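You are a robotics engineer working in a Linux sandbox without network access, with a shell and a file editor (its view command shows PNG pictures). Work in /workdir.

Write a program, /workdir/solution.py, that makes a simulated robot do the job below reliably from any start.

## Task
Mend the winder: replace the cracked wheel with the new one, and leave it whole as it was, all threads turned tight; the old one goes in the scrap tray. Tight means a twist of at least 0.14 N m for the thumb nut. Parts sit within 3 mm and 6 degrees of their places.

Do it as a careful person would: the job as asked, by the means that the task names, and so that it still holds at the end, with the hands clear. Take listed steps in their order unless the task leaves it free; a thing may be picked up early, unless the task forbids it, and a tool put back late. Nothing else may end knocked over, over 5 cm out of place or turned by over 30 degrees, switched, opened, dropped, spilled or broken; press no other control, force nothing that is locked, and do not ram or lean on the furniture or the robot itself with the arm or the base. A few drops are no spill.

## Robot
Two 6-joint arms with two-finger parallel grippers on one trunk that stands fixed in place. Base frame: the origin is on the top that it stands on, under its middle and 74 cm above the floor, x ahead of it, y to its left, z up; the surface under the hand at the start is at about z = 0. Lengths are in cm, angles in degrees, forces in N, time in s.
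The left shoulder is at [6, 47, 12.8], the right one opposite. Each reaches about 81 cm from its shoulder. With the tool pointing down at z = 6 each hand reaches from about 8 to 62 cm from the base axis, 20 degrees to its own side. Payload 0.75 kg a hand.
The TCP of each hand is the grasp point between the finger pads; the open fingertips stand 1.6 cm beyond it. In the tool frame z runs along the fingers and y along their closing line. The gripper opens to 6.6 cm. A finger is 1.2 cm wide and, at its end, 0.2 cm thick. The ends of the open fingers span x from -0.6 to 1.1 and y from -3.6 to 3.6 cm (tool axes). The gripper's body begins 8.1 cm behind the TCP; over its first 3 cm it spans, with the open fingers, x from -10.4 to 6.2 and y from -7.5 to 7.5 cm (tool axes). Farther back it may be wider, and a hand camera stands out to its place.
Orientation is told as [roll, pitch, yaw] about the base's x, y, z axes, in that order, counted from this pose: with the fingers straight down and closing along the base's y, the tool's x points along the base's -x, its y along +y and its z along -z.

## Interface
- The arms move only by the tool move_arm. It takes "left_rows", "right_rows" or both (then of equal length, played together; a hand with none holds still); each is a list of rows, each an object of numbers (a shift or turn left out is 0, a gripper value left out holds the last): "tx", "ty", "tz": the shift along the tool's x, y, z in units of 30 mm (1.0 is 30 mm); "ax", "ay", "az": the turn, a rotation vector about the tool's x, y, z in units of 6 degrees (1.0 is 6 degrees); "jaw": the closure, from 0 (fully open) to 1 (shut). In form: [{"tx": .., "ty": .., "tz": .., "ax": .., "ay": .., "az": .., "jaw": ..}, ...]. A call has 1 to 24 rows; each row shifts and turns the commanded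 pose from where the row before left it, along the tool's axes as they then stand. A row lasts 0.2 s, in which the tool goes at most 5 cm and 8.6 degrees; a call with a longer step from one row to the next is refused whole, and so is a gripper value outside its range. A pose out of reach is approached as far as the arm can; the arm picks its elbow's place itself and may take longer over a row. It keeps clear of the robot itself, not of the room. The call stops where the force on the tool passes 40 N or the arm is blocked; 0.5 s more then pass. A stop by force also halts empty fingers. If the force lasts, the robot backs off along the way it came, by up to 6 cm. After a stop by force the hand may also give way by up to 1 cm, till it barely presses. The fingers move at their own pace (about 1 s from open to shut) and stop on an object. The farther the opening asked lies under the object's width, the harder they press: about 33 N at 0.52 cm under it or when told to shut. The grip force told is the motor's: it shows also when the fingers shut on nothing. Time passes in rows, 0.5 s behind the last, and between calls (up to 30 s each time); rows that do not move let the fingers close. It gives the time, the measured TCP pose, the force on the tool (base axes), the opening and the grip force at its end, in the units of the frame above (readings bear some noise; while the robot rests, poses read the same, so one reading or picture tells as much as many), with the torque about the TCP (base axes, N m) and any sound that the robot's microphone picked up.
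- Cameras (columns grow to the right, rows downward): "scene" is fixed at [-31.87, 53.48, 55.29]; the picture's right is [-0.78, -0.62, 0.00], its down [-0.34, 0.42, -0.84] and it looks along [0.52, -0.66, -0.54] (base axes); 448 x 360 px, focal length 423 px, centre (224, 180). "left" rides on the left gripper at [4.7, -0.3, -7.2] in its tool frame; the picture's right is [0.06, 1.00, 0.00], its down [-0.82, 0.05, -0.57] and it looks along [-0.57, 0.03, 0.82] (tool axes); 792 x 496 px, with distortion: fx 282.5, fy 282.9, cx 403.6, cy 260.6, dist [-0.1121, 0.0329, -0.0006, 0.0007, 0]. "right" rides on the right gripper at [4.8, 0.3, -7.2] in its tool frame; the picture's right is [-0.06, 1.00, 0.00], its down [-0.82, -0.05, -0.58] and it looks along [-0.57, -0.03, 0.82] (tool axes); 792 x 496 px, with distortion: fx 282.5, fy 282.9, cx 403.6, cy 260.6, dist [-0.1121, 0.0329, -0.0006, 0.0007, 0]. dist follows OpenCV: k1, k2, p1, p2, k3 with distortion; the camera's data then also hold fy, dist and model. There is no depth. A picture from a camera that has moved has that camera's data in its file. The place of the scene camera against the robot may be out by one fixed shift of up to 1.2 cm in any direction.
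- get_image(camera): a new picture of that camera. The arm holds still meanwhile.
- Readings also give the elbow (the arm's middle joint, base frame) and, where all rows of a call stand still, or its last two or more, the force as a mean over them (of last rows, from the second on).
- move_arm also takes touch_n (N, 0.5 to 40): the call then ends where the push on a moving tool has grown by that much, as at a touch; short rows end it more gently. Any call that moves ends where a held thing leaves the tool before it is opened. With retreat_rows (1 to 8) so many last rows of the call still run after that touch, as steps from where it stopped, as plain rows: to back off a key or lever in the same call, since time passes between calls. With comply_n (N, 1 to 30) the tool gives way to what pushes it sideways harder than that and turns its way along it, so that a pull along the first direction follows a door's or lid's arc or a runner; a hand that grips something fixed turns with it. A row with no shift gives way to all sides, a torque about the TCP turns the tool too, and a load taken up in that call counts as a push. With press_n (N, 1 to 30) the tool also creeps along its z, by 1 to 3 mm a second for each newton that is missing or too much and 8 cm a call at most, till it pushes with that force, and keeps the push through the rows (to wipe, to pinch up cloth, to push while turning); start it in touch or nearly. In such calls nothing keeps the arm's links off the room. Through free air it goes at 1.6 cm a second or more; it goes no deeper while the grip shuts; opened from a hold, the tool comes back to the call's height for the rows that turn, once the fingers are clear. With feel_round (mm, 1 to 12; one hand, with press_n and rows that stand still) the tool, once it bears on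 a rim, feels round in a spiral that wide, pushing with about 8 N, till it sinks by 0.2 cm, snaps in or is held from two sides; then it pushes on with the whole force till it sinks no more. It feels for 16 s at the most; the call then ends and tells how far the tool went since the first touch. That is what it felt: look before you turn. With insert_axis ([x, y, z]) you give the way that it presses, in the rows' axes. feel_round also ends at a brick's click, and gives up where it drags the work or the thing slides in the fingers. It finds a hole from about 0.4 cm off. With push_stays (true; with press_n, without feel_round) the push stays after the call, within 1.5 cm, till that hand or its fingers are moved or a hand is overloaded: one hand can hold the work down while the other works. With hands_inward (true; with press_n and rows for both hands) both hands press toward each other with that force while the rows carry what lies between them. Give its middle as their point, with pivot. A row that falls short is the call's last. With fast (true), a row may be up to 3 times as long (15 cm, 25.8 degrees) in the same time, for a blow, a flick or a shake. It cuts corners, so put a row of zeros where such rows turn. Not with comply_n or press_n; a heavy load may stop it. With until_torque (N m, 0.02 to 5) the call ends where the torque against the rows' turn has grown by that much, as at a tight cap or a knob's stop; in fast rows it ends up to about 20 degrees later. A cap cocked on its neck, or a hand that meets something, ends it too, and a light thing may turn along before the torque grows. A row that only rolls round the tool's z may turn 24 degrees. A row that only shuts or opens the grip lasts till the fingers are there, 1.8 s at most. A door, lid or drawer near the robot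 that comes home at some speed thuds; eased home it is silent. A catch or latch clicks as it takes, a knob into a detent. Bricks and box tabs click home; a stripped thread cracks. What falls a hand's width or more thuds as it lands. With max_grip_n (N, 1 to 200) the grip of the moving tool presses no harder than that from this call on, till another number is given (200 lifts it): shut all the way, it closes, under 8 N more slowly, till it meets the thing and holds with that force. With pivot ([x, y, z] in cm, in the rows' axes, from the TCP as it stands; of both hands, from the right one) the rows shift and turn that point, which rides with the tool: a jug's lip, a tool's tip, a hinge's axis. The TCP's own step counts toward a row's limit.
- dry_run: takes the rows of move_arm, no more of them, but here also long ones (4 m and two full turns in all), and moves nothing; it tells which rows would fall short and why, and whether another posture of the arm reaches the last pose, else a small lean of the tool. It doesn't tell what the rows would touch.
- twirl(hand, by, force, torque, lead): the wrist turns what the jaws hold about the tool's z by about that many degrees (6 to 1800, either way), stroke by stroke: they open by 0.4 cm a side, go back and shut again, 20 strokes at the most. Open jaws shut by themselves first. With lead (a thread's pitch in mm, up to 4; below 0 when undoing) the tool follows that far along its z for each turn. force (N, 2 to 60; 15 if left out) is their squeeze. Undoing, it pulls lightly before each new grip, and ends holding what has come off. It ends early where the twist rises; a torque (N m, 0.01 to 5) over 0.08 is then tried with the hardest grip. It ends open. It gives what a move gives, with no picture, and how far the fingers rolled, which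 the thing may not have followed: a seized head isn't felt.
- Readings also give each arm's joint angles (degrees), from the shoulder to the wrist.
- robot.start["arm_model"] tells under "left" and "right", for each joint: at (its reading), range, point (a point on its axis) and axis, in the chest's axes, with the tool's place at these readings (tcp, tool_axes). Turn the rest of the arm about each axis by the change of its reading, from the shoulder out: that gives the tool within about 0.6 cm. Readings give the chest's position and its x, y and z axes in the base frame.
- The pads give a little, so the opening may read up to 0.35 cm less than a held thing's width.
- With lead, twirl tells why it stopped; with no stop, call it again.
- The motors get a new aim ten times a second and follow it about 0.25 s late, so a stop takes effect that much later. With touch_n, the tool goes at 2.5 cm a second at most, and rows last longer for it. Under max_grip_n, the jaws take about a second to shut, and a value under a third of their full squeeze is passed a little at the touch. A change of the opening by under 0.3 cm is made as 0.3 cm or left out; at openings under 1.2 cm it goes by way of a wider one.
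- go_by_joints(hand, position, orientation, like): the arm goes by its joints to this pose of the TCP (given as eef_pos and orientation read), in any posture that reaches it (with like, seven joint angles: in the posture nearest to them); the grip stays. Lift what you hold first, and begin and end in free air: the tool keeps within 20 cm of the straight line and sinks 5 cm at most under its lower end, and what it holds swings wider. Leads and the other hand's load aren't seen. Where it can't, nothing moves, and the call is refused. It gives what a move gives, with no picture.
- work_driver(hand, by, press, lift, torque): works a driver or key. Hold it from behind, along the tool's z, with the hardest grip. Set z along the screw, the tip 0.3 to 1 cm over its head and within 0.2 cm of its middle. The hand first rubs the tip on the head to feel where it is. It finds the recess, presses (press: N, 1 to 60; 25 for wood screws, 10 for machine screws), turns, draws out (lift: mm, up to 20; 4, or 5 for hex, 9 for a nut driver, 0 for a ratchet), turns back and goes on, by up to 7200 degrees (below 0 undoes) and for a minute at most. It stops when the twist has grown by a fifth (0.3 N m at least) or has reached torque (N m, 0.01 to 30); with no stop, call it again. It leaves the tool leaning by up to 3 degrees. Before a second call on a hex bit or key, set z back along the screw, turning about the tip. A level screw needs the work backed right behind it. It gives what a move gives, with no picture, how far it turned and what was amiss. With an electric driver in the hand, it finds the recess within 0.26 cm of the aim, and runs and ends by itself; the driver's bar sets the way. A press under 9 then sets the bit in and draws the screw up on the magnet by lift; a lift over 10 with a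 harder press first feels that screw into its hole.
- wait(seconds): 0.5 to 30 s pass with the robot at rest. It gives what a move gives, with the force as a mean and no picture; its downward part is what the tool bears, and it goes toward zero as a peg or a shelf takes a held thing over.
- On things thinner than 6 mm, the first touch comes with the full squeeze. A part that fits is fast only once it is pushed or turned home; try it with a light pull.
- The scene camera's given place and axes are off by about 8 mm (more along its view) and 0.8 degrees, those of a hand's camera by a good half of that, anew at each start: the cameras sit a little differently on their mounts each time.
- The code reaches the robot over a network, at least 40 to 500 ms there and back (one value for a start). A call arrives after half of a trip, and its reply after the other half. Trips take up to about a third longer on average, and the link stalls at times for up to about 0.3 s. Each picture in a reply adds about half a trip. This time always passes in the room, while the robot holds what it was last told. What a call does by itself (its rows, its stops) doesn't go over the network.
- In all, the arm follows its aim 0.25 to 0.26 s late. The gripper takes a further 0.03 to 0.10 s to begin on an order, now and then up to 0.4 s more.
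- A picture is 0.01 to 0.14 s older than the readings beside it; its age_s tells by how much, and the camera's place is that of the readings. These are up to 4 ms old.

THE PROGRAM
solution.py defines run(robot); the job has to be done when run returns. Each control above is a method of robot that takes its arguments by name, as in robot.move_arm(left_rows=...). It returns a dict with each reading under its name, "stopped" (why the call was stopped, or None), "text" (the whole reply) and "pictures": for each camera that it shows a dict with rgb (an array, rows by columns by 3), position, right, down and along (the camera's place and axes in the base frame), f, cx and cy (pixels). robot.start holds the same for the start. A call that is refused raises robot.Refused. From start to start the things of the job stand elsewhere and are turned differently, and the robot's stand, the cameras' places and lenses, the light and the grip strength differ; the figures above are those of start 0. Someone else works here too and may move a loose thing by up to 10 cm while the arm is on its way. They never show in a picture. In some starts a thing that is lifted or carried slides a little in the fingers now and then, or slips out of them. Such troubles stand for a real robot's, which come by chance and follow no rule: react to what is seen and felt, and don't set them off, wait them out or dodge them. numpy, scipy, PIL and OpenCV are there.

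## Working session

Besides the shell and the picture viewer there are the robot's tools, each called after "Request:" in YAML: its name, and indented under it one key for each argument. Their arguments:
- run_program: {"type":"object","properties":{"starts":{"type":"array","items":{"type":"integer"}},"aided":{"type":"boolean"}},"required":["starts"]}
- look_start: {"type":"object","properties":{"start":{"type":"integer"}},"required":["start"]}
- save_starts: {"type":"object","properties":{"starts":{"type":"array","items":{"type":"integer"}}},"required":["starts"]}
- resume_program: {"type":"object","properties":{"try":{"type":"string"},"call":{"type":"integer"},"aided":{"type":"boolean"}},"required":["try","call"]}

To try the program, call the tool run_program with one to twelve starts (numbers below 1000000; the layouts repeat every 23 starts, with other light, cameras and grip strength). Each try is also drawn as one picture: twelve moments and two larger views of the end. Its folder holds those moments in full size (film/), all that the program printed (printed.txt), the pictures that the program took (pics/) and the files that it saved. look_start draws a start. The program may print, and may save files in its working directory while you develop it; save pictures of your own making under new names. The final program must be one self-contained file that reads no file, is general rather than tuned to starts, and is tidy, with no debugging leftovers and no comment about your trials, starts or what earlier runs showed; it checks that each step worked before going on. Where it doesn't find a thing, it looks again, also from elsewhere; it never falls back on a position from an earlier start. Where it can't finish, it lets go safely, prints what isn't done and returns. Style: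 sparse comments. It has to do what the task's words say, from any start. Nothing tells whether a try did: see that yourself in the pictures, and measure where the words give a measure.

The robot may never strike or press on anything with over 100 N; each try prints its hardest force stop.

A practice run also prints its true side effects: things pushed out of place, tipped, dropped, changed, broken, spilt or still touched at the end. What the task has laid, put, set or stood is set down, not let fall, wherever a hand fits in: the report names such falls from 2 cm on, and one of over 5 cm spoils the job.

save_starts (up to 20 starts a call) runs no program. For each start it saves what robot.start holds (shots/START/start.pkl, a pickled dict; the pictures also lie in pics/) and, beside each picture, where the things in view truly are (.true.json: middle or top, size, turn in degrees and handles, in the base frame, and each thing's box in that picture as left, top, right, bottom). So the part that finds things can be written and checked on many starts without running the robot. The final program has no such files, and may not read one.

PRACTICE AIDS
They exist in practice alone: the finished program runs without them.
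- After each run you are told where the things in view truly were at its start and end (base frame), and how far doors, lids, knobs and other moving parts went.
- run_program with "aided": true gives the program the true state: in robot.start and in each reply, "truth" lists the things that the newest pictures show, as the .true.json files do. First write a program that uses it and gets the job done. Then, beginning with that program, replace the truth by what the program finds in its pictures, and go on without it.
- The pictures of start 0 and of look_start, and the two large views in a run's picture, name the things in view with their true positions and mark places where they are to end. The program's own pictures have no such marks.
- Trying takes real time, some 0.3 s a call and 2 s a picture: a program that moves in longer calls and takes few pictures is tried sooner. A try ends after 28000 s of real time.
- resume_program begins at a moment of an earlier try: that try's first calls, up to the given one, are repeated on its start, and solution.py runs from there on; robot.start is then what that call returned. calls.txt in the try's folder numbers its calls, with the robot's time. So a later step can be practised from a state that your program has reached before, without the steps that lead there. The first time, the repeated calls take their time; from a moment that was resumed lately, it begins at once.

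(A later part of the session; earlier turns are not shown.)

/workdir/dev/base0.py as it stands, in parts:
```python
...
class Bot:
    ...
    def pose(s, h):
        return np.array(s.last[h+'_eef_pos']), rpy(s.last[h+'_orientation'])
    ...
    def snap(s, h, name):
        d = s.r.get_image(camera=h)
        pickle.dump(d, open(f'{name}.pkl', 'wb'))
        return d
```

Request:
run_program:
  starts: [0]
  aided: true

```text
start 0: the program ran to its end; ended at 34 s after 21 calls; force stops 0; side effects: none; picture: runs/004_start0/film.png
truly, at the start (base frame, cm): bobbin winder middle [18.2, -2.5, 3.8], turned -94.0 degrees; new wheel middle [18.9, -24.2, 2.5], turned -16.0 degrees; bearing bridge middle [18.4, 0.5, 4.1], turned -94.0 degrees; crank middle [18.4, 1.1, 7.2], turned -94.0 degrees; thumb nut middle [18.4, 0.5, 7.0], turned -94.0 degrees; cracked wheel middle [18.4, 0.5, 3.5], turned -94.0 degrees; scrap tray top [14.7, 21.3, 0.4], turned -63.0 degrees; winder leaflet middle [39.1, -4.1, 13.3], turned -97.0 degrees; spare wheel board middle [14.9, -21.3, 1.0], turned -106.0 degrees; scrap tray middle [14.7, 21.3, 1.3], turned -63.0 degrees
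truly, at the end (base frame, cm): bobbin winder middle [18.2, -2.5, 3.8], turned -94.0 degrees; new wheel middle [18.9, -24.2, 2.5], turned -16.0 degrees; bearing bridge middle [18.4, 0.5, 4.1], turned -94.0 degrees; crank middle [18.4, 1.1, 7.2], turned -94.0 degrees; thumb nut middle [18.4, 0.5, 7.0], turned -94.0 degrees; cracked wheel middle [18.4, 0.5, 3.5], turned -94.0 degrees; scrap tray top [14.7, 21.3, 0.4], turned -63.0 degrees; spare wheel board middle [14.9, -21.3, 1.0], turned -106.0 degrees; winder leaflet middle [39.1, -4.1, 13.3], turned -97.0 degrees; scrap tray middle [14.7, 21.3, 1.3], turned -63.0 degrees
rientation', 'left_ft_force', 'left_wrist_torque', 'left_opening', 'left_grip_force', 'left_joint angles', 'left_elbow', 'right_eef_pos', 'right_orientation', 'right_ft_force', 'right_wrist_torque', 'right_opening', 'right_grip_force', 'right_joint angles', 'right_elbow', "left joints allow a turn about the tool's z of", 'chest position', 'chest axes', 'truth', 'pictures'])
go [18.4  0.5 24. ] [0, 0, 0] t 5.2 right [18.4, 0.43, 24.02] [0.0, -0.3, 0.1] F [-3.3, -11.7, -5.6] T [0.05, -0.1, 0.09] op 6.59 0.0 [75.4, 30.0, 0.0, 44.1, -0.3, 105.8, 75.2] None []
taken
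dict_keys(['stopped', 'text', 'taken', 'truth', 'pictures'])
go [18.4  0.5 24. ] [0, 0, 0] t 7.3 right [18.46, 0.57, 24.07] [0.1, -0.3, 0.1] F [-2.9, -13.4, -5.6] T [0.12, 0.02, 0.1] op 6.59 0.1 [75.5, 30.4, 0.0, 43.4, -0.3, 106.1, 75.2] None []
go [15.4  0.5 16. ] [0, 0, 0] t 8.7 right [17.49, 0.82, 19.77] [-1.3, 0.0, 0.1] F [3.9, 14.1, 4.2] T [-0.1, -0.02, 0.08] op 6.59 0.1 [76.6, 29.2, 0.0, 53.8, -0.2, 98.3, 76.4] None []
go [18.4  0.5 12. ] [0, 0, 0] t 11.2 right [17.92, 0.74, 12.36] [0.4, 0.1, -0.2] F [2.0, 9.2, -0.1] T [-0.03, 0.03, -0.09] op 6.59 0.1 [75.9, 28.0, 0.0, 70.0, 0.2, 81.6, 76.0] None []
go [18.4  0.5 14. ] [0, 0, 90] t 15.7 right [18.11, 0.27, 13.37] [0.2, 0.6, 90.0] F [-0.7, 1.2, -3.3] T [0.02, -0.01, -0.05] op 6.59 0.1 [75.6, 27.7, 0.0, 68.6, 0.0, 84.5, -14.4] None []
go [18.4 -3.5 13. ] [0, 0, 90] t 18.0 right [18.53, -3.22, 13.36] [-0.3, -0.6, 90.2] F [2.1, 9.4, 0.3] T [-0.04, 0.08, -0.09] op 6.59 0.1 [74.1, 20.0, 0.0, 80.9, -0.1, 78.5, -16.1] None []
go [18.4  0.5 18. ] [0, 0, 0] t 22.7 right [18.7, -0.07, 18.64] [0.8, -0.1, -0.3] F [-2.1, -10.5, -3.7] T [0.11, 0.03, 0.08] op 6.59 0.0 [74.8, 25.7, 0.0, 61.7, 0.1, 91.8, 75.1] None []
go [21.4  3.5 20. ] [0, -20, 0] t 24.2 right [19.25, 0.95, 19.07] [0.3, -5.2, -0.3] F [-2.2, -10.2, -2.3] T [0.02, 0.09, 0.09] op 6.59 0.1 [76.6, 28.0, 0.0, 57.3, -5.0, 93.2, 76.4] None []
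go [ 21.4 -11.5  20. ] [0, -20, 0] t 27.0 right [21.41, -10.99, 19.49] [-0.2, -19.8, 0.2] F [3.1, 7.4, 1.7] T [-0.09, 0.07, 0.0] op 6.59 0.0 [76.5, 2.7, 0.0, 95.4, -19.7, 78.0, 79.7] None []
go [ 18.9 -24.2  16. ] [0, 0, 0] t 30.0 right [18.95, -24.39, 16.1] [0.8, -0.5, 0.1] F [2.8, 5.3, 0.3] T [0.0, -0.07, -0.08] op 6.59 0.0 [60.2, -17.7, 0.0, 121.5, 0.0, 75.3, 60.1] None []
go [ 18.9 -24.2   8. ] [0, 0, 0] t 32.5 right [19.08, -24.1, 8.37] [0.6, -0.2, 0.1] F [-0.5, 0.4, 2.3] T [-0.06, -0.02, 0.01] op 6.59 0.0 [60.2, -10.8, 0.0, 131.0, 0.2, 59.3, 60.0] None []
```

```bash
cd /workdir/runs/004_start0; ls . pics film; head -c 6000 printed.txt; cat calls.txt | cut -c1-200 | head -30
```

```text
.:
a0.pkl
a1.pkl
a2.pkl
a3.pkl
a4.pkl
a5.pkl
a6.pkl
a7.pkl
a8.pkl
calls.txt
film
film.png
pics
printed.txt
solution.py

film:
00_0s.png
01_5s.png
02_5s.png
03_11s.png
04_11s.png
05_16s.png
06_16s.png
07_23s.png
08_23s.png
09_30s.png
10_30s.png
11_34s.png

pics:
000_left.json
000_left.png
000_right.json
000_right.png
000_scene.json
000_scene.png
004_right.json
004_right.png
007_right.json
007_right.png
010_right.json
010_right.png
012_right.json
012_right.png
015_right.json
015_right.png
019_right.json
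019_right.png
021_right.json
021_right.png
024_right.json
024_right.png
026_right.json
026_right.png
[{'name': 'bobbin winder', 'centre': [18.2, -2.5, 3.8], 'size': [19.0, 13.2, 7.6], 'yaw': -94.0, 'tilt': 0, 'foot_top_z': [0.0, 7.6]}, {'name': 'new wheel', 'centre': [18.9, -24.2, 2.5], 'size': [8.4, 8.4, 3.4], 'yaw': -16.0, 'tilt': 0, 'foot_top_z': [0.8, 4.3]}, {'name': 'bearing bridge', 'centre': [18.4, 0.5, 4.1], 'size': [4.2, 12.8, 1.0], 'yaw': -94.0, 'tilt': 0, 'foot_top_z': [3.6, 4.6]}, {'name': 'crank', 'centre': [18.4, 1.1, 7.2], 'size': [11.2, 3.0, 3.8], 'yaw': -94.0, 'tilt': 0, 'foot_top_z': [5.3, 9.1]}, {'name': 'thumb nut', 'centre': [18.4, 0.5, 7.0], 'size': [2.8, 2.8, 1.5], 'yaw': -94.0, 'tilt': 0, 'foot_top_z': [6.3, 7.8]}, {'name': 'cracked wheel', 'centre': [18.4, 0.5, 3.5], 'size': [8.4, 8.4, 3.4], 'yaw': -94.0, 'tilt': 0, 'foot_top_z': [1.8, 5.3]}, {'name': 'scrap tray', 'top': [14.7, 21.3, 0.4], 'size': [12.4, 12.4], 'yaw': -63.0}, {'name': 'winder leaflet', 'centre': [39.1, -4.1, 13.3], 'size': [42.0, 19.3, 26.5], 'yaw': -97.0, 'tilt': 0, 'foot_top_z': [0.0, 26.5]}, {'name': 'spare wheel board', 'centre': [14.9, -21.3, 1.0], 'size': [11.2, 11.2, 2.0], 'yaw': -106.0, 'tilt': 0, 'foot_top_z': [0.0, 2.0]}, {'name': 'scrap tray', 'centre': [14.7, 21.3, 1.3], 'size': [13.0, 13.0, 2.6], 'yaw': -63.0, 'tilt': 0, 'foot_top_z': [0.0, 2.6]}]
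/workdir/runs/004_start0 ['.link', 'solution.py', 'printed.txt', 'pics'] ['Refused', '__class__', '__delattr__', '__dict__', '__dir__', '__doc__', '__eq__', '__firstlineno__', '__format__', '__ge__', '__getattr__', '__getattribute__', '__getstate__', '__gt__', '__hash__', '__init__', '__init_subclass__', '__le__', '__lt__', '__module__', '__ne__', '__new__', '__reduce__', '__reduce_ex__', '__repr__', '__setattr__', '__sizeof__', '__static_attributes__', '__str__', '__subclasshook__', '__weakref__', '_answer', '_n', 'start']
go [22 30 27] [0, 0, 0] t 2.4 left [22.02, 29.81, 27.03] [-0.5, -0.4, 0.1] F [1.7, -3.7, 2.6] T [-0.02, -0.09, 0.1] op 6.59 0.1 [47.0, -23.3, 0.0, 105.1, 0.1, 97.7, 47.1] None []
t: 2.4
left_eef_pos: [22.02, 29.81, 27.03]
left_orientation: [-0.5, -0.4, 0.1]
left_ft_force: [1.7, -3.7, 2.6]
left_wrist_torque: [-0.02, -0.09, 0.1]
left_opening: 6.59
left_grip_force: 0.1
left_joint angles: [47.0, -23.3, 0.0, 105.1, 0.1, 97.7, 47.1]
left_elbow: [1.6, 51.69, 42.68]
right_eef_pos: [30.67, -17.54, 26.62]
right_orientation: [-1.0, 0.8, 0.3]
right_ft_force: [-1.6, -2.8, -1.6]
right_wrist_torque: [0.08, -0.04, 0.05]
right_opening: 6.59
right_grip_force: 0.1
right_joint angles: [50.1, 6.4, 0.0, 74.8, -0.1, 100.2, 49.8]
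right_elbow: [11.89, -39.89, 42.01]
left joints allow a turn about the tool's z of: [220.0, -120.0]
chest position: [0.0, -0.02, 12.78]
chest axes: [[1.0, 0.0, 0.0], [0.0, 1.0, 0.0], [0.0, 0.0, 1.0]]
dict_keys(['stopped', 'text', 't', 'left_eef_pos', 'left_orientation', 'left_ft_force', 'left_wrist_torque', 'left_opening', 'left_grip_force', 'left_joint angles', 'left_elbow', 'right_eef_pos', 'right_orientation', 'right_ft_force', 'right_wrist_torque', 'right_opening', 'right_grip_force', 'right_joint angles', 'right_elbow', "left joints allow a turn about the tool's z of", 'chest position', 'chest axes', 'truth', 'pictures'])
go [18.4  0.5 24. ] [0, 0, 0] t 5.2 right [18.4, 0.43, 24.02] [0.0, -0.3, 0.1] F [-3.3, -11.7, -5.6] T [0.05, -0.1, 0.09] op 6.59 0.0 [75.4, 30.0, 0.0, 44.1, -0.3, 105.8, 75.2] None []
taken
dict_keys(['stopped', 'text', 'taken', 'truth', 'pictures'])
go [18.4  0.5 24. ] [0, 0, 0] t 7.3 right [18.46, 0.57, 24.07] [0.1, -0.3, 0.1] F [-2.9, -13.4, -5.6] T [0.12, 0.02, 0.1] op 6.59 0.1 [75.5, 30.4, 0.0, 43.4, -0.3, 106.1, 75.2] None []
go [15.4  0.5 16. ] [0, 0, 0] t 8.7 right [17.49, 0.82, 19.77] [-1.3, 0.0, 0.1] F [3.9, 14.1, 4.2] T [-0.1, -0.02, 0.08] op 6.59 0.1 [76.6, 29.2, 0.0, 53.8, -0.2, 98.3, 76.4] None []
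go [18.4  0.5 12. ] [0, 0, 0] t 11.2 right [17.92, 0.74, 12.36] [0.4, 0.1, -0.2] F [2.0, 9.2, -0.1] T [-0.03, 0.03, -0.09] op 6.59 0.1 [75.9, 28.0, 0.0, 70.0, 0.2, 81.6, 76.0] None []
go [18.4  0.5 14. ] [0, 0, 90] t 15.7 right [18.11, 0.27, 13.37] [0.2, 0.6, 90.0] F [-0.7, 1.2, -3.3] T [0.02, -0.01, -0.05] op 6.59 0.1 [75.6, 27.7, 0.0, 68.6, 0.0, 84.5, -14.4] None []
go [18.4 -3.5 13. ] [0, 0, 90] t 18.0 right [18.53, -3.22, 13.36] [-0.3, -0.6, 90.2] F [2.1, 9.4, 0.3] T [-0.04, 0.08, -0.09] op 6.59 0.1 [74.1, 20.0, 0.0, 80.9, -0.1, 78.5, -16.1] None []
go [18.4  0.5 18. ] [0, 0, 0] t 22.7 right [18.7, -0.07, 18.64] [0.8, -0.1, -0.3] F [-2.1, -10.5, -3.7] T [0.11, 0.03, 0.08] op 6.59 0.0 [74.8, 25.7, 0.0, 61.7, 0.1, 91.8, 75.1] None []
go [21.4  3.5 20. ] [0, -20, 0] t 24.2 right [19.25, 0.95, 19.07] [0.3, -5.2, -0.3] F [-2.2, -10.2, -2.3] T [0.02, 0.09, 0.09] op 6.59 0.1 [76.6, 28.0, 0.0, 57.3, -5.0, 93.2, 76.4] None []
go [ 21.4 -11.5  20. ] [0, -20, 0] t 27.0 right [21.41, -10.99, 19.49] [-0.2, -19.8, 0.2] F [3.1, 7.4, 1.7] T [-0.09, 0.07, 0.0] op 6.59 0.0 [76.5, 2.7, 0.0, 95.4, -19.7, 78.0, 79.7] None []
go [ 18.9 -24.2  16. ] [0, 0, 0] t 30.0 right [18.95, -24.39, 16.1] [0.8, -0.5, 0.1] F [2.8, 5.3, 0.3] T [0.0, -0.07, -0.08] op 6.59 0.0 [60.2, -17.7, 0.0, 121.5, 0.0, 75.3, 60.1] None []
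go [ 18.9 -24.2   8. ] [0, 0, 0] t 32.5 right [19.08, -24.1, 8.37] [0.6, -0.2, 0.1] F [-0.5, 0.4, 2.3] T [-0.06, -0.02, 0.01] op 6.59 0.0 [60.2, -10.8, 0.0, 131.0, 0.2, 59.3, 60.0] None []
1 2.4 s move_arm
2 5.2 s move_arm
3 5.8 s get_image
4 7.3 s move_arm
5 8.7 s move_arm
6 9.3 s get_image
7 11.2 s move_arm
8 11.8 s get_image
9 15.7 s move_arm
10 16.3 s get_image
11 18.0 s move_arm
12 18.7 s get_image
13 22.7 s move_arm
14 24.2 s move_arm
15 24.8 s get_image
16 27.0 s move_arm
17 27.5 s get_image
18 30.0 s move_arm
19 30.6 s get_image
20 32.5 s move_arm
21 33.0 s get_image
```

View /workdir/runs/004_start0/film.png

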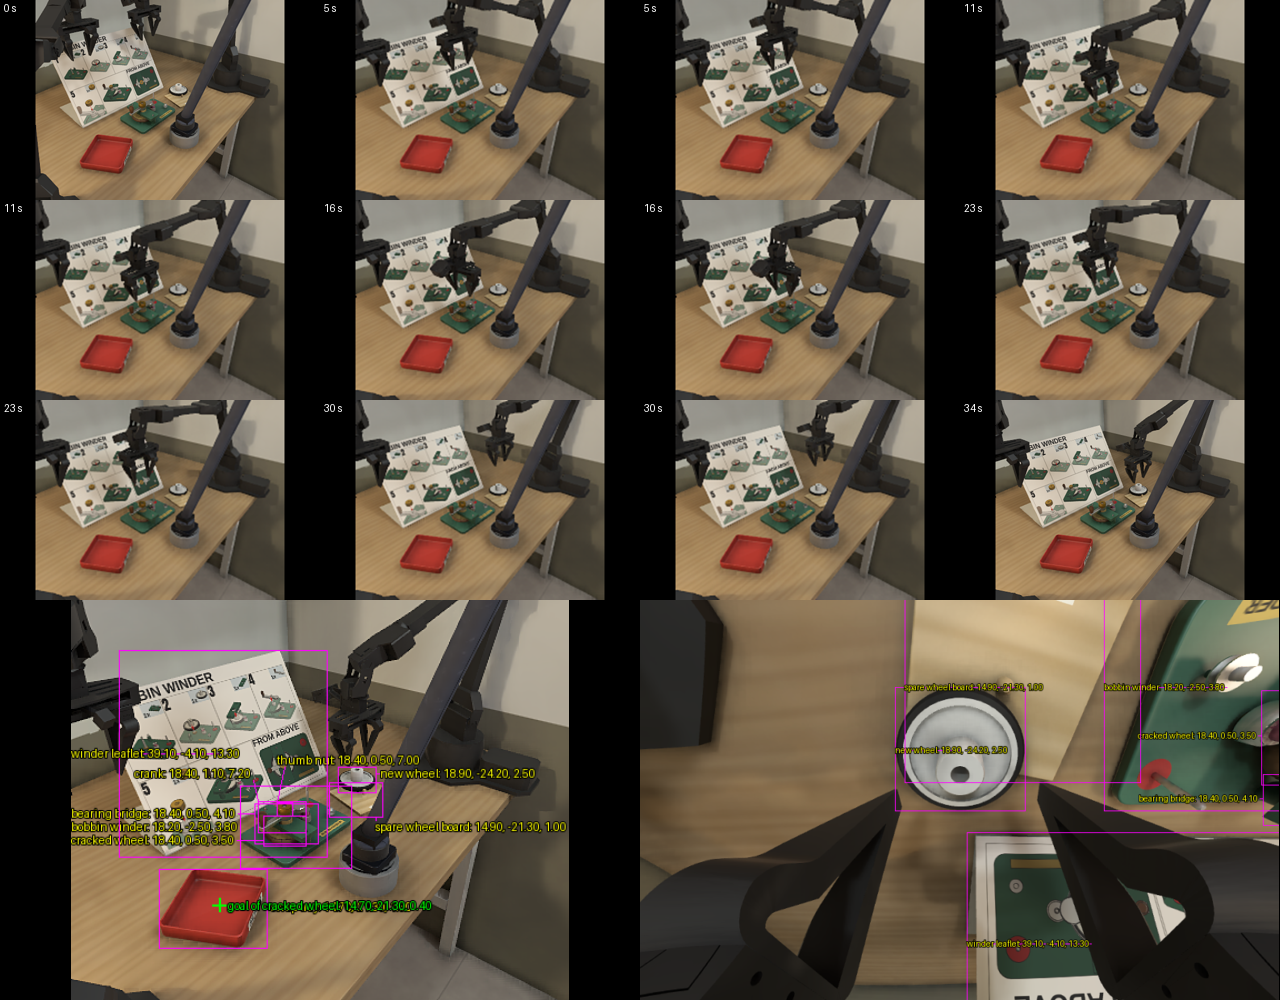

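```bash
cd /workdir; cat > dev/mont.py <<'EOF'
import sys
from PIL import Image, ImageDraw
def mont(files, out, cols=2, crop=None, scale=1):
    ims=[]
    for f in files:
        im=Image.open(f).convert('RGB')
        if crop: im=im.crop(crop)
        if scale!=1: im=im.resize((int(im.width*scale),int(im.height*scale)),Image.LANCZOS)
        ImageDraw.Draw(im).text((3,3),'/'.join(f.split('/')[-3:]),fill=(255,255,0))
        ims.append(im)
    w=max(i.width for i in ims);h=max(i.height for i in ims)
    W=Image.new('RGB',(w*cols,h*((len(ims)+cols-1)//cols)))
    for k,i in enumerate(ims): W.paste(i,((k%cols)*w,(k//cols)*h))
    W.save(out)
if __name__=='__main__':
    import argparse
    a=argparse.ArgumentParser();a.add_argument('files',nargs='+');a.add_argument('-o',default='/workdir/pics/m.png');a.add_argument('-c',type=int,default=2);a.add_argument('-b',default=None);a.add_argument('-s',type=float,default=1)
    a=a.parse_args()
    mont(a.files,a.o,a.c,tuple(map(int,a.b.split(','))) if a.b else None,a.s)
EOF
cd runs/004_start0/pics; python3 /workdir/dev/mont.py 004_right.png 007_right.png 010_right.png 012_right.png 015_right.png 021_right.png
```

```text
(no output)
```

View /workdir/pics/m.png

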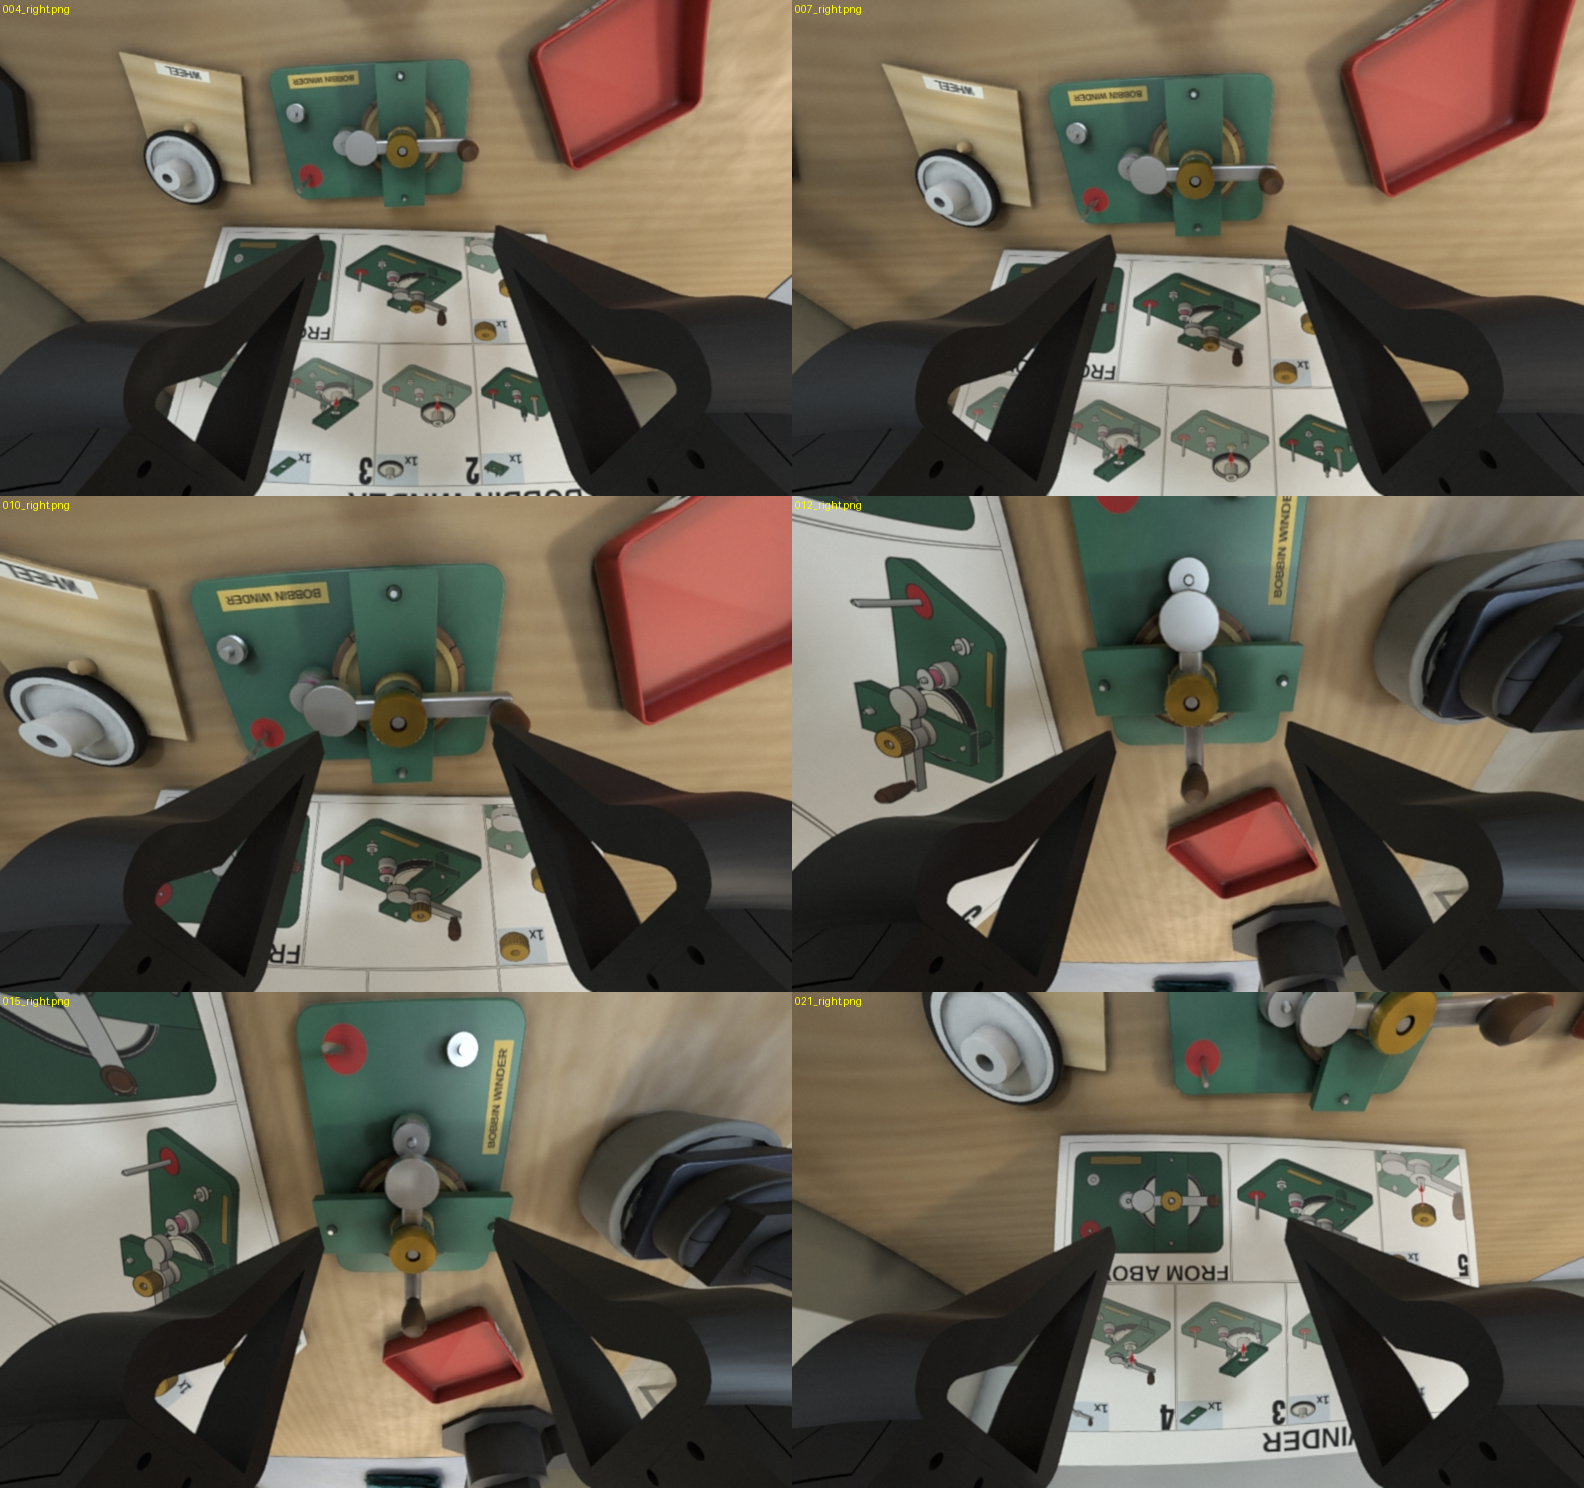

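```bash
cd /workdir; cat > dev/e2.py <<'EOF'
def run(robot):
    b = Bot(robot)
    def go(h,p,o):
        for k in range(3):
            b.go(h,p,o)
            extra=[l for l in b.last['text'].split('\n') if not l.startswith(('left_','right_','chest','t:'))]
            print('    ',extra)
            if np.linalg.norm(b.pose(h)[0]-p)<1.2: break
    go('left', [22, 30, 27], [0, 0, 0])
    go('right', [18.4, 0.5, 24], [0, 0, 0])
    go('right', [15.4, 0.5, 16], [0, 0, 0])
    go('right', [21.4, 3.5, 20], [0, -20, 0])
    for y in (8,-2,-12):
        go('right', [30, y, 17], [0, -10, 0]); b.snap('right', f'a{y}')
    for y in (-12,-2,8):
        go('right', [27, y, 7 if y<-5 else 11], [0, -10, 0]); b.snap('right', f'b{y}')
    go('right', [22, 8, 14], [0, 0, 0])
    go('right', [18.4, 0.5, 14], [0, 0, 0])
    go('right', [13, 0.5, 11], [0, -25, 0]); b.snap('right', 'c1')
    go('right', [18.4, 0.5, 16], [0, 0, 0])
    go('right', [18.4, -7, 13], [0, 0, 90])
    go('right', [18.4, -7, 11], [30, 0, 0]); b.snap('right', 'c2')
EOF
cat dev/base0.py dev/e2.py > solution.py
```

```text
(no output)
```

Request:
run_program:
  starts: [0]

```text
start 0: the program ran to its end; ended at 52 s after 34 calls; force stops 0; side effects: none; picture: runs/005_start0/film.png
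truly, at the start (base frame, cm): bobbin winder middle [18.2, -2.5, 3.8], turned -94.0 degrees; new wheel middle [18.9, -24.2, 2.5], turned -16.0 degrees; bearing bridge middle [18.4, 0.5, 4.1], turned -94.0 degrees; crank middle [18.4, 1.1, 7.2], turned -94.0 degrees; thumb nut middle [18.4, 0.5, 7.0], turned -94.0 degrees; cracked wheel middle [18.4, 0.5, 3.5], turned -94.0 degrees; scrap tray top [14.7, 21.3, 0.4], turned -63.0 degrees; winder leaflet middle [39.1, -4.1, 13.3], turned -97.0 degrees; spare wheel board middle [14.9, -21.3, 1.0], turned -106.0 degrees; scrap tray middle [14.7, 21.3, 1.3], turned -63.0 degrees
truly, at the end (base frame, cm): bobbin winder middle [18.2, -2.5, 3.8], turned -94.0 degrees; new wheel middle [18.9, -24.2, 2.5], turned -16.0 degrees; bearing bridge middle [18.4, 0.5, 4.1], turned -94.0 degrees; crank middle [18.4, 1.1, 7.2], turned -94.0 degrees; thumb nut middle [18.4, 0.5, 7.0], turned -94.0 degrees; cracked wheel middle [18.4, 0.5, 3.5], turned -94.0 degrees; scrap tray top [14.7, 21.3, 0.4], turned -63.0 degrees; spare wheel board middle [14.9, -21.3, 1.0], turned -106.0 degrees; winder leaflet middle [39.1, -4.1, 13.3], turned -97.0 degrees; scrap tray middle [14.7, 21.3, 1.3], turned -63.0 degrees
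, 0.0, 14.9, -1.2, 107.6, 73.0] None []
     ['right hand out of reach, approached as far as the arm can: row 1 (row 1: the arm is stretched; short by 1.3 cm and 1.0 degrees)', "right joints allow a turn about the tool's z of: [100.0, -240.0]"]
go [18.4  0.5 14. ] [0, 0, 0] t 38.3 right [18.23, 0.83, 14.46] [0.3, -0.4, -0.1] F [2.8, 11.1, 0.7] T [-0.02, -0.03, 0.07] op 6.59 0.0 [75.8, 27.9, 0.0, 66.1, -0.3, 85.6, 75.8] None []
     ["right joints allow a turn about the tool's z of: [100.0, -250.0]"]
go [13.   0.5 11. ] [0, -25, 0] t 39.5 right [17.92, 0.76, 14.27] [0.5, -1.1, -0.1] F [3.9, 12.0, 1.2] T [-0.1, 0.09, 0.05] op 6.59 0.0 [76.4, 27.4, 0.0, 67.4, -0.9, 84.6, 76.5] None []
     ["right hand out of reach, approached as far as the arm can: row 1 (row 1: the arm would meet the robot's body; short by 1.3 cm and 5.0 degrees)", "right joints allow a turn about the tool's z of: [90.0, -250.0]"]
go [13.   0.5 11. ] [0, -25, 0] t 40.8 right [17.92, 0.75, 14.28] [0.5, -1.1, -0.1] F [3.1, 11.4, 0.9] T [-0.11, 0.1, 0.08] op 6.59 0.0 [76.4, 27.3, 0.0, 67.4, -1.0, 84.5, 76.5] None []
     ["right hand out of reach, approached as far as the arm can: row 1 (row 1: the arm would meet the robot's body; short by 2.0 cm and 8.0 degrees)", "right joints allow a turn about the tool's z of: [90.0, -250.0]"]
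go [13.   0.5 11. ] [0, -25, 0] t 42.1 right [17.91, 0.74, 14.29] [0.5, -1.1, -0.1] F [2.7, 10.3, 0.9] T [-0.07, 0.05, 0.08] op 6.59 0.1 [76.4, 27.3, 0.0, 67.4, -1.0, 84.5, 76.5] None []
     ["right hand out of reach, approached as far as the arm can: row 1 (row 1: the arm would meet the robot's body; short by 1.9 cm and 8.0 degrees)", "right joints allow a turn about the tool's z of: [90.0, -250.0]"]
go [18.4  0.5 16. ] [0, 0, 0] t 44.1 right [17.98, 0.32, 15.5] [-0.8, -0.4, 0.0] F [-0.5, 0.5, -3.5] T [0.04, -0.06, -0.11] op 6.59 0.1 [76.0, 27.3, 0.0, 65.1, -0.5, 88.3, 76.0] None []
     ["right joints allow a turn about the tool's z of: [100.0, -250.0]"]
go [18.4 -7.  13. ] [0, 0, 90] t 47.6 right [18.53, -6.72, 13.52] [0.0, -1.1, 90.0] F [2.2, 9.2, 0.4] T [0.01, -0.02, -0.09] op 6.59 0.0 [72.6, 13.3, 0.0, 90.5, 0.3, 75.2, -17.6] None []
     ["right joints allow a turn about the tool's z of: [190.0, -150.0]"]
go [18.4 -7.  11. ] [30, 0, 0] t 51.0 right [18.71, -7.32, 11.06] [30.0, 0.0, 0.4] F [3.7, 6.1, -0.4] T [-0.1, 0.0, 0.12] op 6.59 0.0 [66.7, 0.1, 0.0, 118.6, 20.5, 35.1, 52.2] None []
     ["right joints allow a turn about the tool's z of: [120.0, -220.0]"]
```

```bash
cd /workdir/runs/005_start0; grep -v "^ *\[\"right joints" printed.txt | cut -c1-210 | head -42; ls pics/*.png
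```

```text
go [22 30 27] [0, 0, 0] t 2.4 left [22.02, 29.81, 27.03] [-0.5, -0.4, 0.1] F [1.7, -3.7, 2.6] T [-0.02, -0.09, 0.1] op 6.59 0.1 [47.0, -23.3, 0.0, 105.1, 0.1, 97.7, 47.1] None []
     ["left joints allow a turn about the tool's z of: [220.0, -120.0]"]
go [18.4  0.5 24. ] [0, 0, 0] t 5.2 right [18.4, 0.43, 24.02] [0.0, -0.3, 0.1] F [-3.3, -11.7, -5.6] T [0.05, -0.1, 0.09] op 6.59 0.0 [75.4, 30.0, 0.0, 44.1, -0.3, 105.8, 75.2] None []
go [15.4  0.5 16. ] [0, 0, 0] t 6.7 right [17.5, 0.93, 20.24] [-0.8, -0.1, 0.0] F [4.4, 14.6, 3.6] T [-0.07, 0.04, 0.11] op 6.59 0.1 [76.6, 29.2, 0.0, 52.9, -0.3, 98.7, 76.5] None []
     ["right hand out of reach, approached as far as the arm can: row 2 (row 2: the arm would meet the robot's body; short by 2.4 cm and 0.0 degrees)", "right joints allow a turn about the tool's z of: [90.0, -
go [15.4  0.5 16. ] [0, 0, 0] t 8.0 right [17.49, 0.89, 20.23] [-0.8, -0.1, 0.0] F [3.8, 13.6, 3.9] T [-0.09, 0.04, 0.08] op 6.59 0.1 [76.6, 29.1, 0.0, 53.1, -0.3, 98.6, 76.5] None []
     ["right hand out of reach, approached as far as the arm can: row 1 (row 1: the arm would meet the robot's body; short by 2.3 cm and 0.0 degrees)", "right joints allow a turn about the tool's z of: [90.0, -
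go [15.4  0.5 16. ] [0, 0, 0] t 9.2 right [17.48, 0.88, 20.24] [-0.8, -0.1, 0.0] F [3.5, 12.6, 3.8] T [-0.1, 0.03, 0.05] op 6.59 0.0 [76.6, 29.0, 0.0, 53.2, -0.3, 98.6, 76.5] None []
     ["right hand out of reach, approached as far as the arm can: row 1 (row 1: the arm would meet the robot's body; short by 2.3 cm and 0.0 degrees)", "right joints allow a turn about the tool's z of: [90.0, -
go [21.4  3.5 20. ] [0, -20, 0] t 10.5 right [17.46, 0.87, 20.26] [-0.8, -0.1, 0.0] F [3.9, 12.8, 3.5] T [-0.05, 0.06, 0.1] op 6.59 0.2 [76.6, 29.0, 0.0, 53.2, -0.3, 98.6, 76.5] None []
     ["right hand out of reach, approached as far as the arm can: row 1 (row 1: the arm would meet the robot's body; short by 1.5 cm and 7.0 degrees)", "right joints allow a turn about the tool's z of: [90.0, -
go [21.4  3.5 20. ] [0, -20, 0] t 11.7 right [17.46, 0.86, 20.27] [-0.8, -0.1, 0.0] F [3.3, 11.2, 3.0] T [-0.09, 0.04, 0.11] op 6.59 0.1 [76.6, 29.0, 0.0, 53.2, -0.3, 98.6, 76.5] None []
     ["right hand out of reach, approached as far as the arm can: row 1 (row 1: the arm would meet the robot's body; short by 1.6 cm and 7.0 degrees)", "right joints allow a turn about the tool's z of: [90.0, -
go [21.4  3.5 20. ] [0, -20, 0] t 13.1 right [17.45, 0.86, 20.29] [-0.8, -0.2, 0.0] F [2.3, 10.6, 2.9] T [-0.05, -0.01, 0.09] op 6.59 0.2 [76.7, 29.0, 0.0, 53.2, -0.3, 98.6, 76.6] None []
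     ["right hand out of reach, approached as far as the arm can: row 1 (row 1: the arm would meet the robot's body; short by 1.5 cm and 7.0 degrees)", "right joints allow a turn about the tool's z of: [90.0, -
go [30  8 17] [0, -10, 0] t 14.9 right [24.81, 5.19, 18.96] [0.5, -6.2, -0.4] F [-3.2, -9.1, -1.7] T [0.16, 0.0, -0.01] op 6.59 0.0 [72.3, 50.2, 0.0, 17.4, -6.1, 109.9, 70.4] None []
     ['right hand out of reach, approached as far as the arm can: row 4 (row 4: the arm is stretched; short by 2.5 cm and 2.0 degrees)', "right joints allow a turn about the tool's z of: [100.0, -240.0]"]
go [30  8 17] [0, -10, 0] t 16.3 right [24.92, 5.31, 18.85] [0.6, -6.5, -0.3] F [-1.9, -3.3, 0.2] T [-0.05, 0.08, -0.11] op 6.59 0.0 [72.3, 50.7, 0.0, 16.9, -6.4, 109.8, 70.2] None []
     ['right hand out of reach, approached as far as the arm can: row 1 (row 1: the arm is stretched; short by 1.8 cm and 1.0 degrees)', "right joints allow a turn about the tool's z of: [100.0, -240.0]"]
go [30  8 17] [0, -10, 0] t 17.5 right [25.15, 5.36, 18.52] [0.6, -6.6, -0.2] F [0.0, 1.5, 1.1] T [-0.06, 0.1, -0.07] op 6.59 0.0 [72.1, 51.1, 0.0, 16.7, -6.5, 109.6, 69.9] None []
     ['right hand out of reach, approached as far as the arm can: row 1 (row 1: the arm is stretched; short by 1.8 cm and 1.0 degrees)', "right joints allow a turn about the tool's z of: [100.0, -240.0]"]
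go [30 -2 17] [0, -10, 0] t 20.2 right [30.48, -1.72, 16.07] [-0.8, -9.5, -0.3] F [5.9, 11.8, 2.6] T [-0.02, 0.12, -0.08] op 6.59 0.1 [65.1, 30.2, 0.0, 59.7, -9.0, 86.9, 65.6] None []
go [ 30 -12  17] [0, -10, 0] t 23.0 right [30.03, -12.18, 17.31] [0.6, -10.3, 0.5] F [4.6, 7.9, 1.7] T [-0.09, -0.02, -0.1] op 6.59 0.1 [59.4, 8.9, 0.0, 89.8, -8.8, 75.6, 60.6] None []
go [ 27 -12   7] [0, -10, 0] t 25.6 right [27.31, -12.19, 7.99] [0.9, -10.6, -0.2] F [0.7, -0.1, 3.1] T [-0.08, 0.06, 0.07] op 6.59 0.0 [62.9, 11.7, 0.0, 104.8, -10.6, 58.3, 68.1] None []
go [27 -2 11] [0, -10, 0] t 28.3 right [26.76, -2.37, 10.48] [-0.8, -10.0, 0.1] F [-2.8, -8.7, -1.0] T [0.0, -0.05, 0.12] op 6.59 0.0 [68.9, 26.9, 0.0, 75.9, -9.9, 74.5, 71.2] None []
go [27  8 11] [0, -10, 0] t 31.1 right [27.25, 7.9, 10.9] [-0.3, -9.8, -0.4] F [-2.6, -6.6, 0.3] T [0.04, -0.01, -0.1] op 6.59 0.1 [72.0, 59.6, 0.0, 15.5, -9.6, 102.1, 70.2] None []
     ['right hand out of reach, approached as far as the arm can: row 4 (row 4: the arm is stretched; short by 0.4 cm and 0.0 degrees)', "right joints allow a turn about the tool's z of: [100.0, -240.0]"]
go [22  8 14] [0, 0, 0] t 33.5 right [24.61, 7.85, 12.19] [-0.1, -5.0, 0.2] F [-0.1, -2.5, 0.7] T [0.06, -0.08, 0.02] op 6.59 0.0 [72.9, 59.5, 0.0, 12.7, -4.9, 106.4, 71.2] None []
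     ['right hand out of reach, approached as far as the arm can: row 2 (row 2: the arm is stretched; short by 1.0 cm and 2.0 degrees)', "right joints allow a turn about the tool's z of: [100.0, -240.0]"]
go [22  8 14] [0, 0, 0] t 35.0 right [23.35, 7.73, 11.92] [-0.9, -2.1, 0.2] F [0.9, 3.4, -3.0] T [-0.1, 0.0, 0.06] op 6.59 0.0 [73.2, 59.7, 0.0, 12.7, -2.3, 107.9, 72.2] None []
     ['right hand out of reach, approached as far as the arm can: row 2 (row 2: the arm is stretched; short by 1.6 cm and 2.0 degrees)', "right joints allow a turn about the tool's z of: [100.0, -240.0]"]
go [22  8 14] [0, 0, 0] t 36.5 right [22.56, 7.64, 12.78] [-0.5, -1.1, 0.1] F [2.3, 5.0, -2.2] T [-0.05, 0.05, 0.05] op 6.59 0.1 [73.5, 57.7, 0.0, 14.9, -1.2, 107.6, 73.0] None []
     ['right hand out of reach, approached as far as the arm can: row 1 (row 1: the arm is stretched; short by 1.3 cm and 1.0 degrees)', "right joints allow a turn about the tool's z of: [100.0, -240.0]"]
go [18.4  0.5 14. ] [0, 0, 0] t 38.3 right [18.23, 0.83, 14.46] [0.3, -0.4, -0.1] F [2.8, 11.1, 0.7] T [-0.02, -0.03, 0.07] op 6.59 0.0 [75.8, 27.9, 0.0, 66.1, -0.3, 85.6, 75.8] None []
go [13.   0.5 11. ] [0, -25, 0] t 39.5 right [17.92, 0.76, 14.27] [0.5, -1.1, -0.1] F [3.9, 12.0, 1.2] T [-0.1, 0.09, 0.05] op 6.59 0.0 [76.4, 27.4, 0.0, 67.4, -0.9, 84.6, 76.5] None []
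     ["right hand out of reach, approached as far as the arm can: row 1 (row 1: the arm would meet the robot's body; short by 1.3 cm and 5.0 degrees)", "right joints allow a turn about the tool's z of: [90.0, -
go [13.   0.5 11. ] [0, -25, 0] t 40.8 right [17.92, 0.75, 14.28] [0.5, -1.1, -0.1] F [3.1, 11.4, 0.9] T [-0.11, 0.1, 0.08] op 6.59 0.0 [76.4, 27.3, 0.0, 67.4, -1.0, 84.5, 76.5] None []
     ["right hand out of reach, approached as far as the arm can: row 1 (row 1: the arm would meet the robot's body; short by 2.0 cm and 8.0 degrees)", "right joints allow a turn about the tool's z of: [90.0, -
go [13.   0.5 11. ] [0, -25, 0] t 42.1 right [17.91, 0.74, 14.29] [0.5, -1.1, -0.1] F [2.7, 10.3, 0.9] T [-0.07, 0.05, 0.08] op 6.59 0.1 [76.4, 27.3, 0.0, 67.4, -1.0, 84.5, 76.5] None []
     ["right hand out of reach, approached as far as the arm can: row 1 (row 1: the arm would meet the robot's body; short by 1.9 cm and 8.0 degrees)", "right joints allow a turn about the tool's z of: [90.0, -
go [18.4  0.5 16. ] [0, 0, 0] t 44.1 right [17.98, 0.32, 15.5] [-0.8, -0.4, 0.0] F [-0.5, 0.5, -3.5] T [0.04, -0.06, -0.11] op 6.59 0.1 [76.0, 27.3, 0.0, 65.1, -0.5, 88.3, 76.0] None []
go [18.4 -7.  13. ] [0, 0, 90] t 47.6 right [18.53, -6.72, 13.52] [0.0, -1.1, 90.0] F [2.2, 9.2, 0.4] T [0.01, -0.02, -0.09] op 6.59 0.0 [72.6, 13.3, 0.0, 90.5, 0.3, 75.2, -17.6] None []
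pics/000_left.png
pics/000_right.png
pics/000_scene.png
pics/015_right.png
pics/017_right.png
pics/020_right.png
pics/022_right.png
pics/025_right.png
pics/027_right.png
pics/037_right.png
pics/042_right.png
```

```bash
cd /workdir/runs/005_start0/pics; python3 - <<'EOF'
from PIL import Image
a=[Image.open(f).rotate(180) for f in ['017_right.png','020_right.png','025_right.png','027_right.png','022_right.png','042_right.png']]
W=Image.new('RGB',(1800,1500))
for k,i in enumerate(a):
    W.paste(i.crop((170,150,670,496)).resize((900,500*1),Image.LANCZOS) if False else i.crop((120,180,690,496)).resize((900,499),Image.LANCZOS),((k%2)*900,(k//2)*500))
W.save('/workdir/pics/m.png')
EOF
```

```text
(no output)
```

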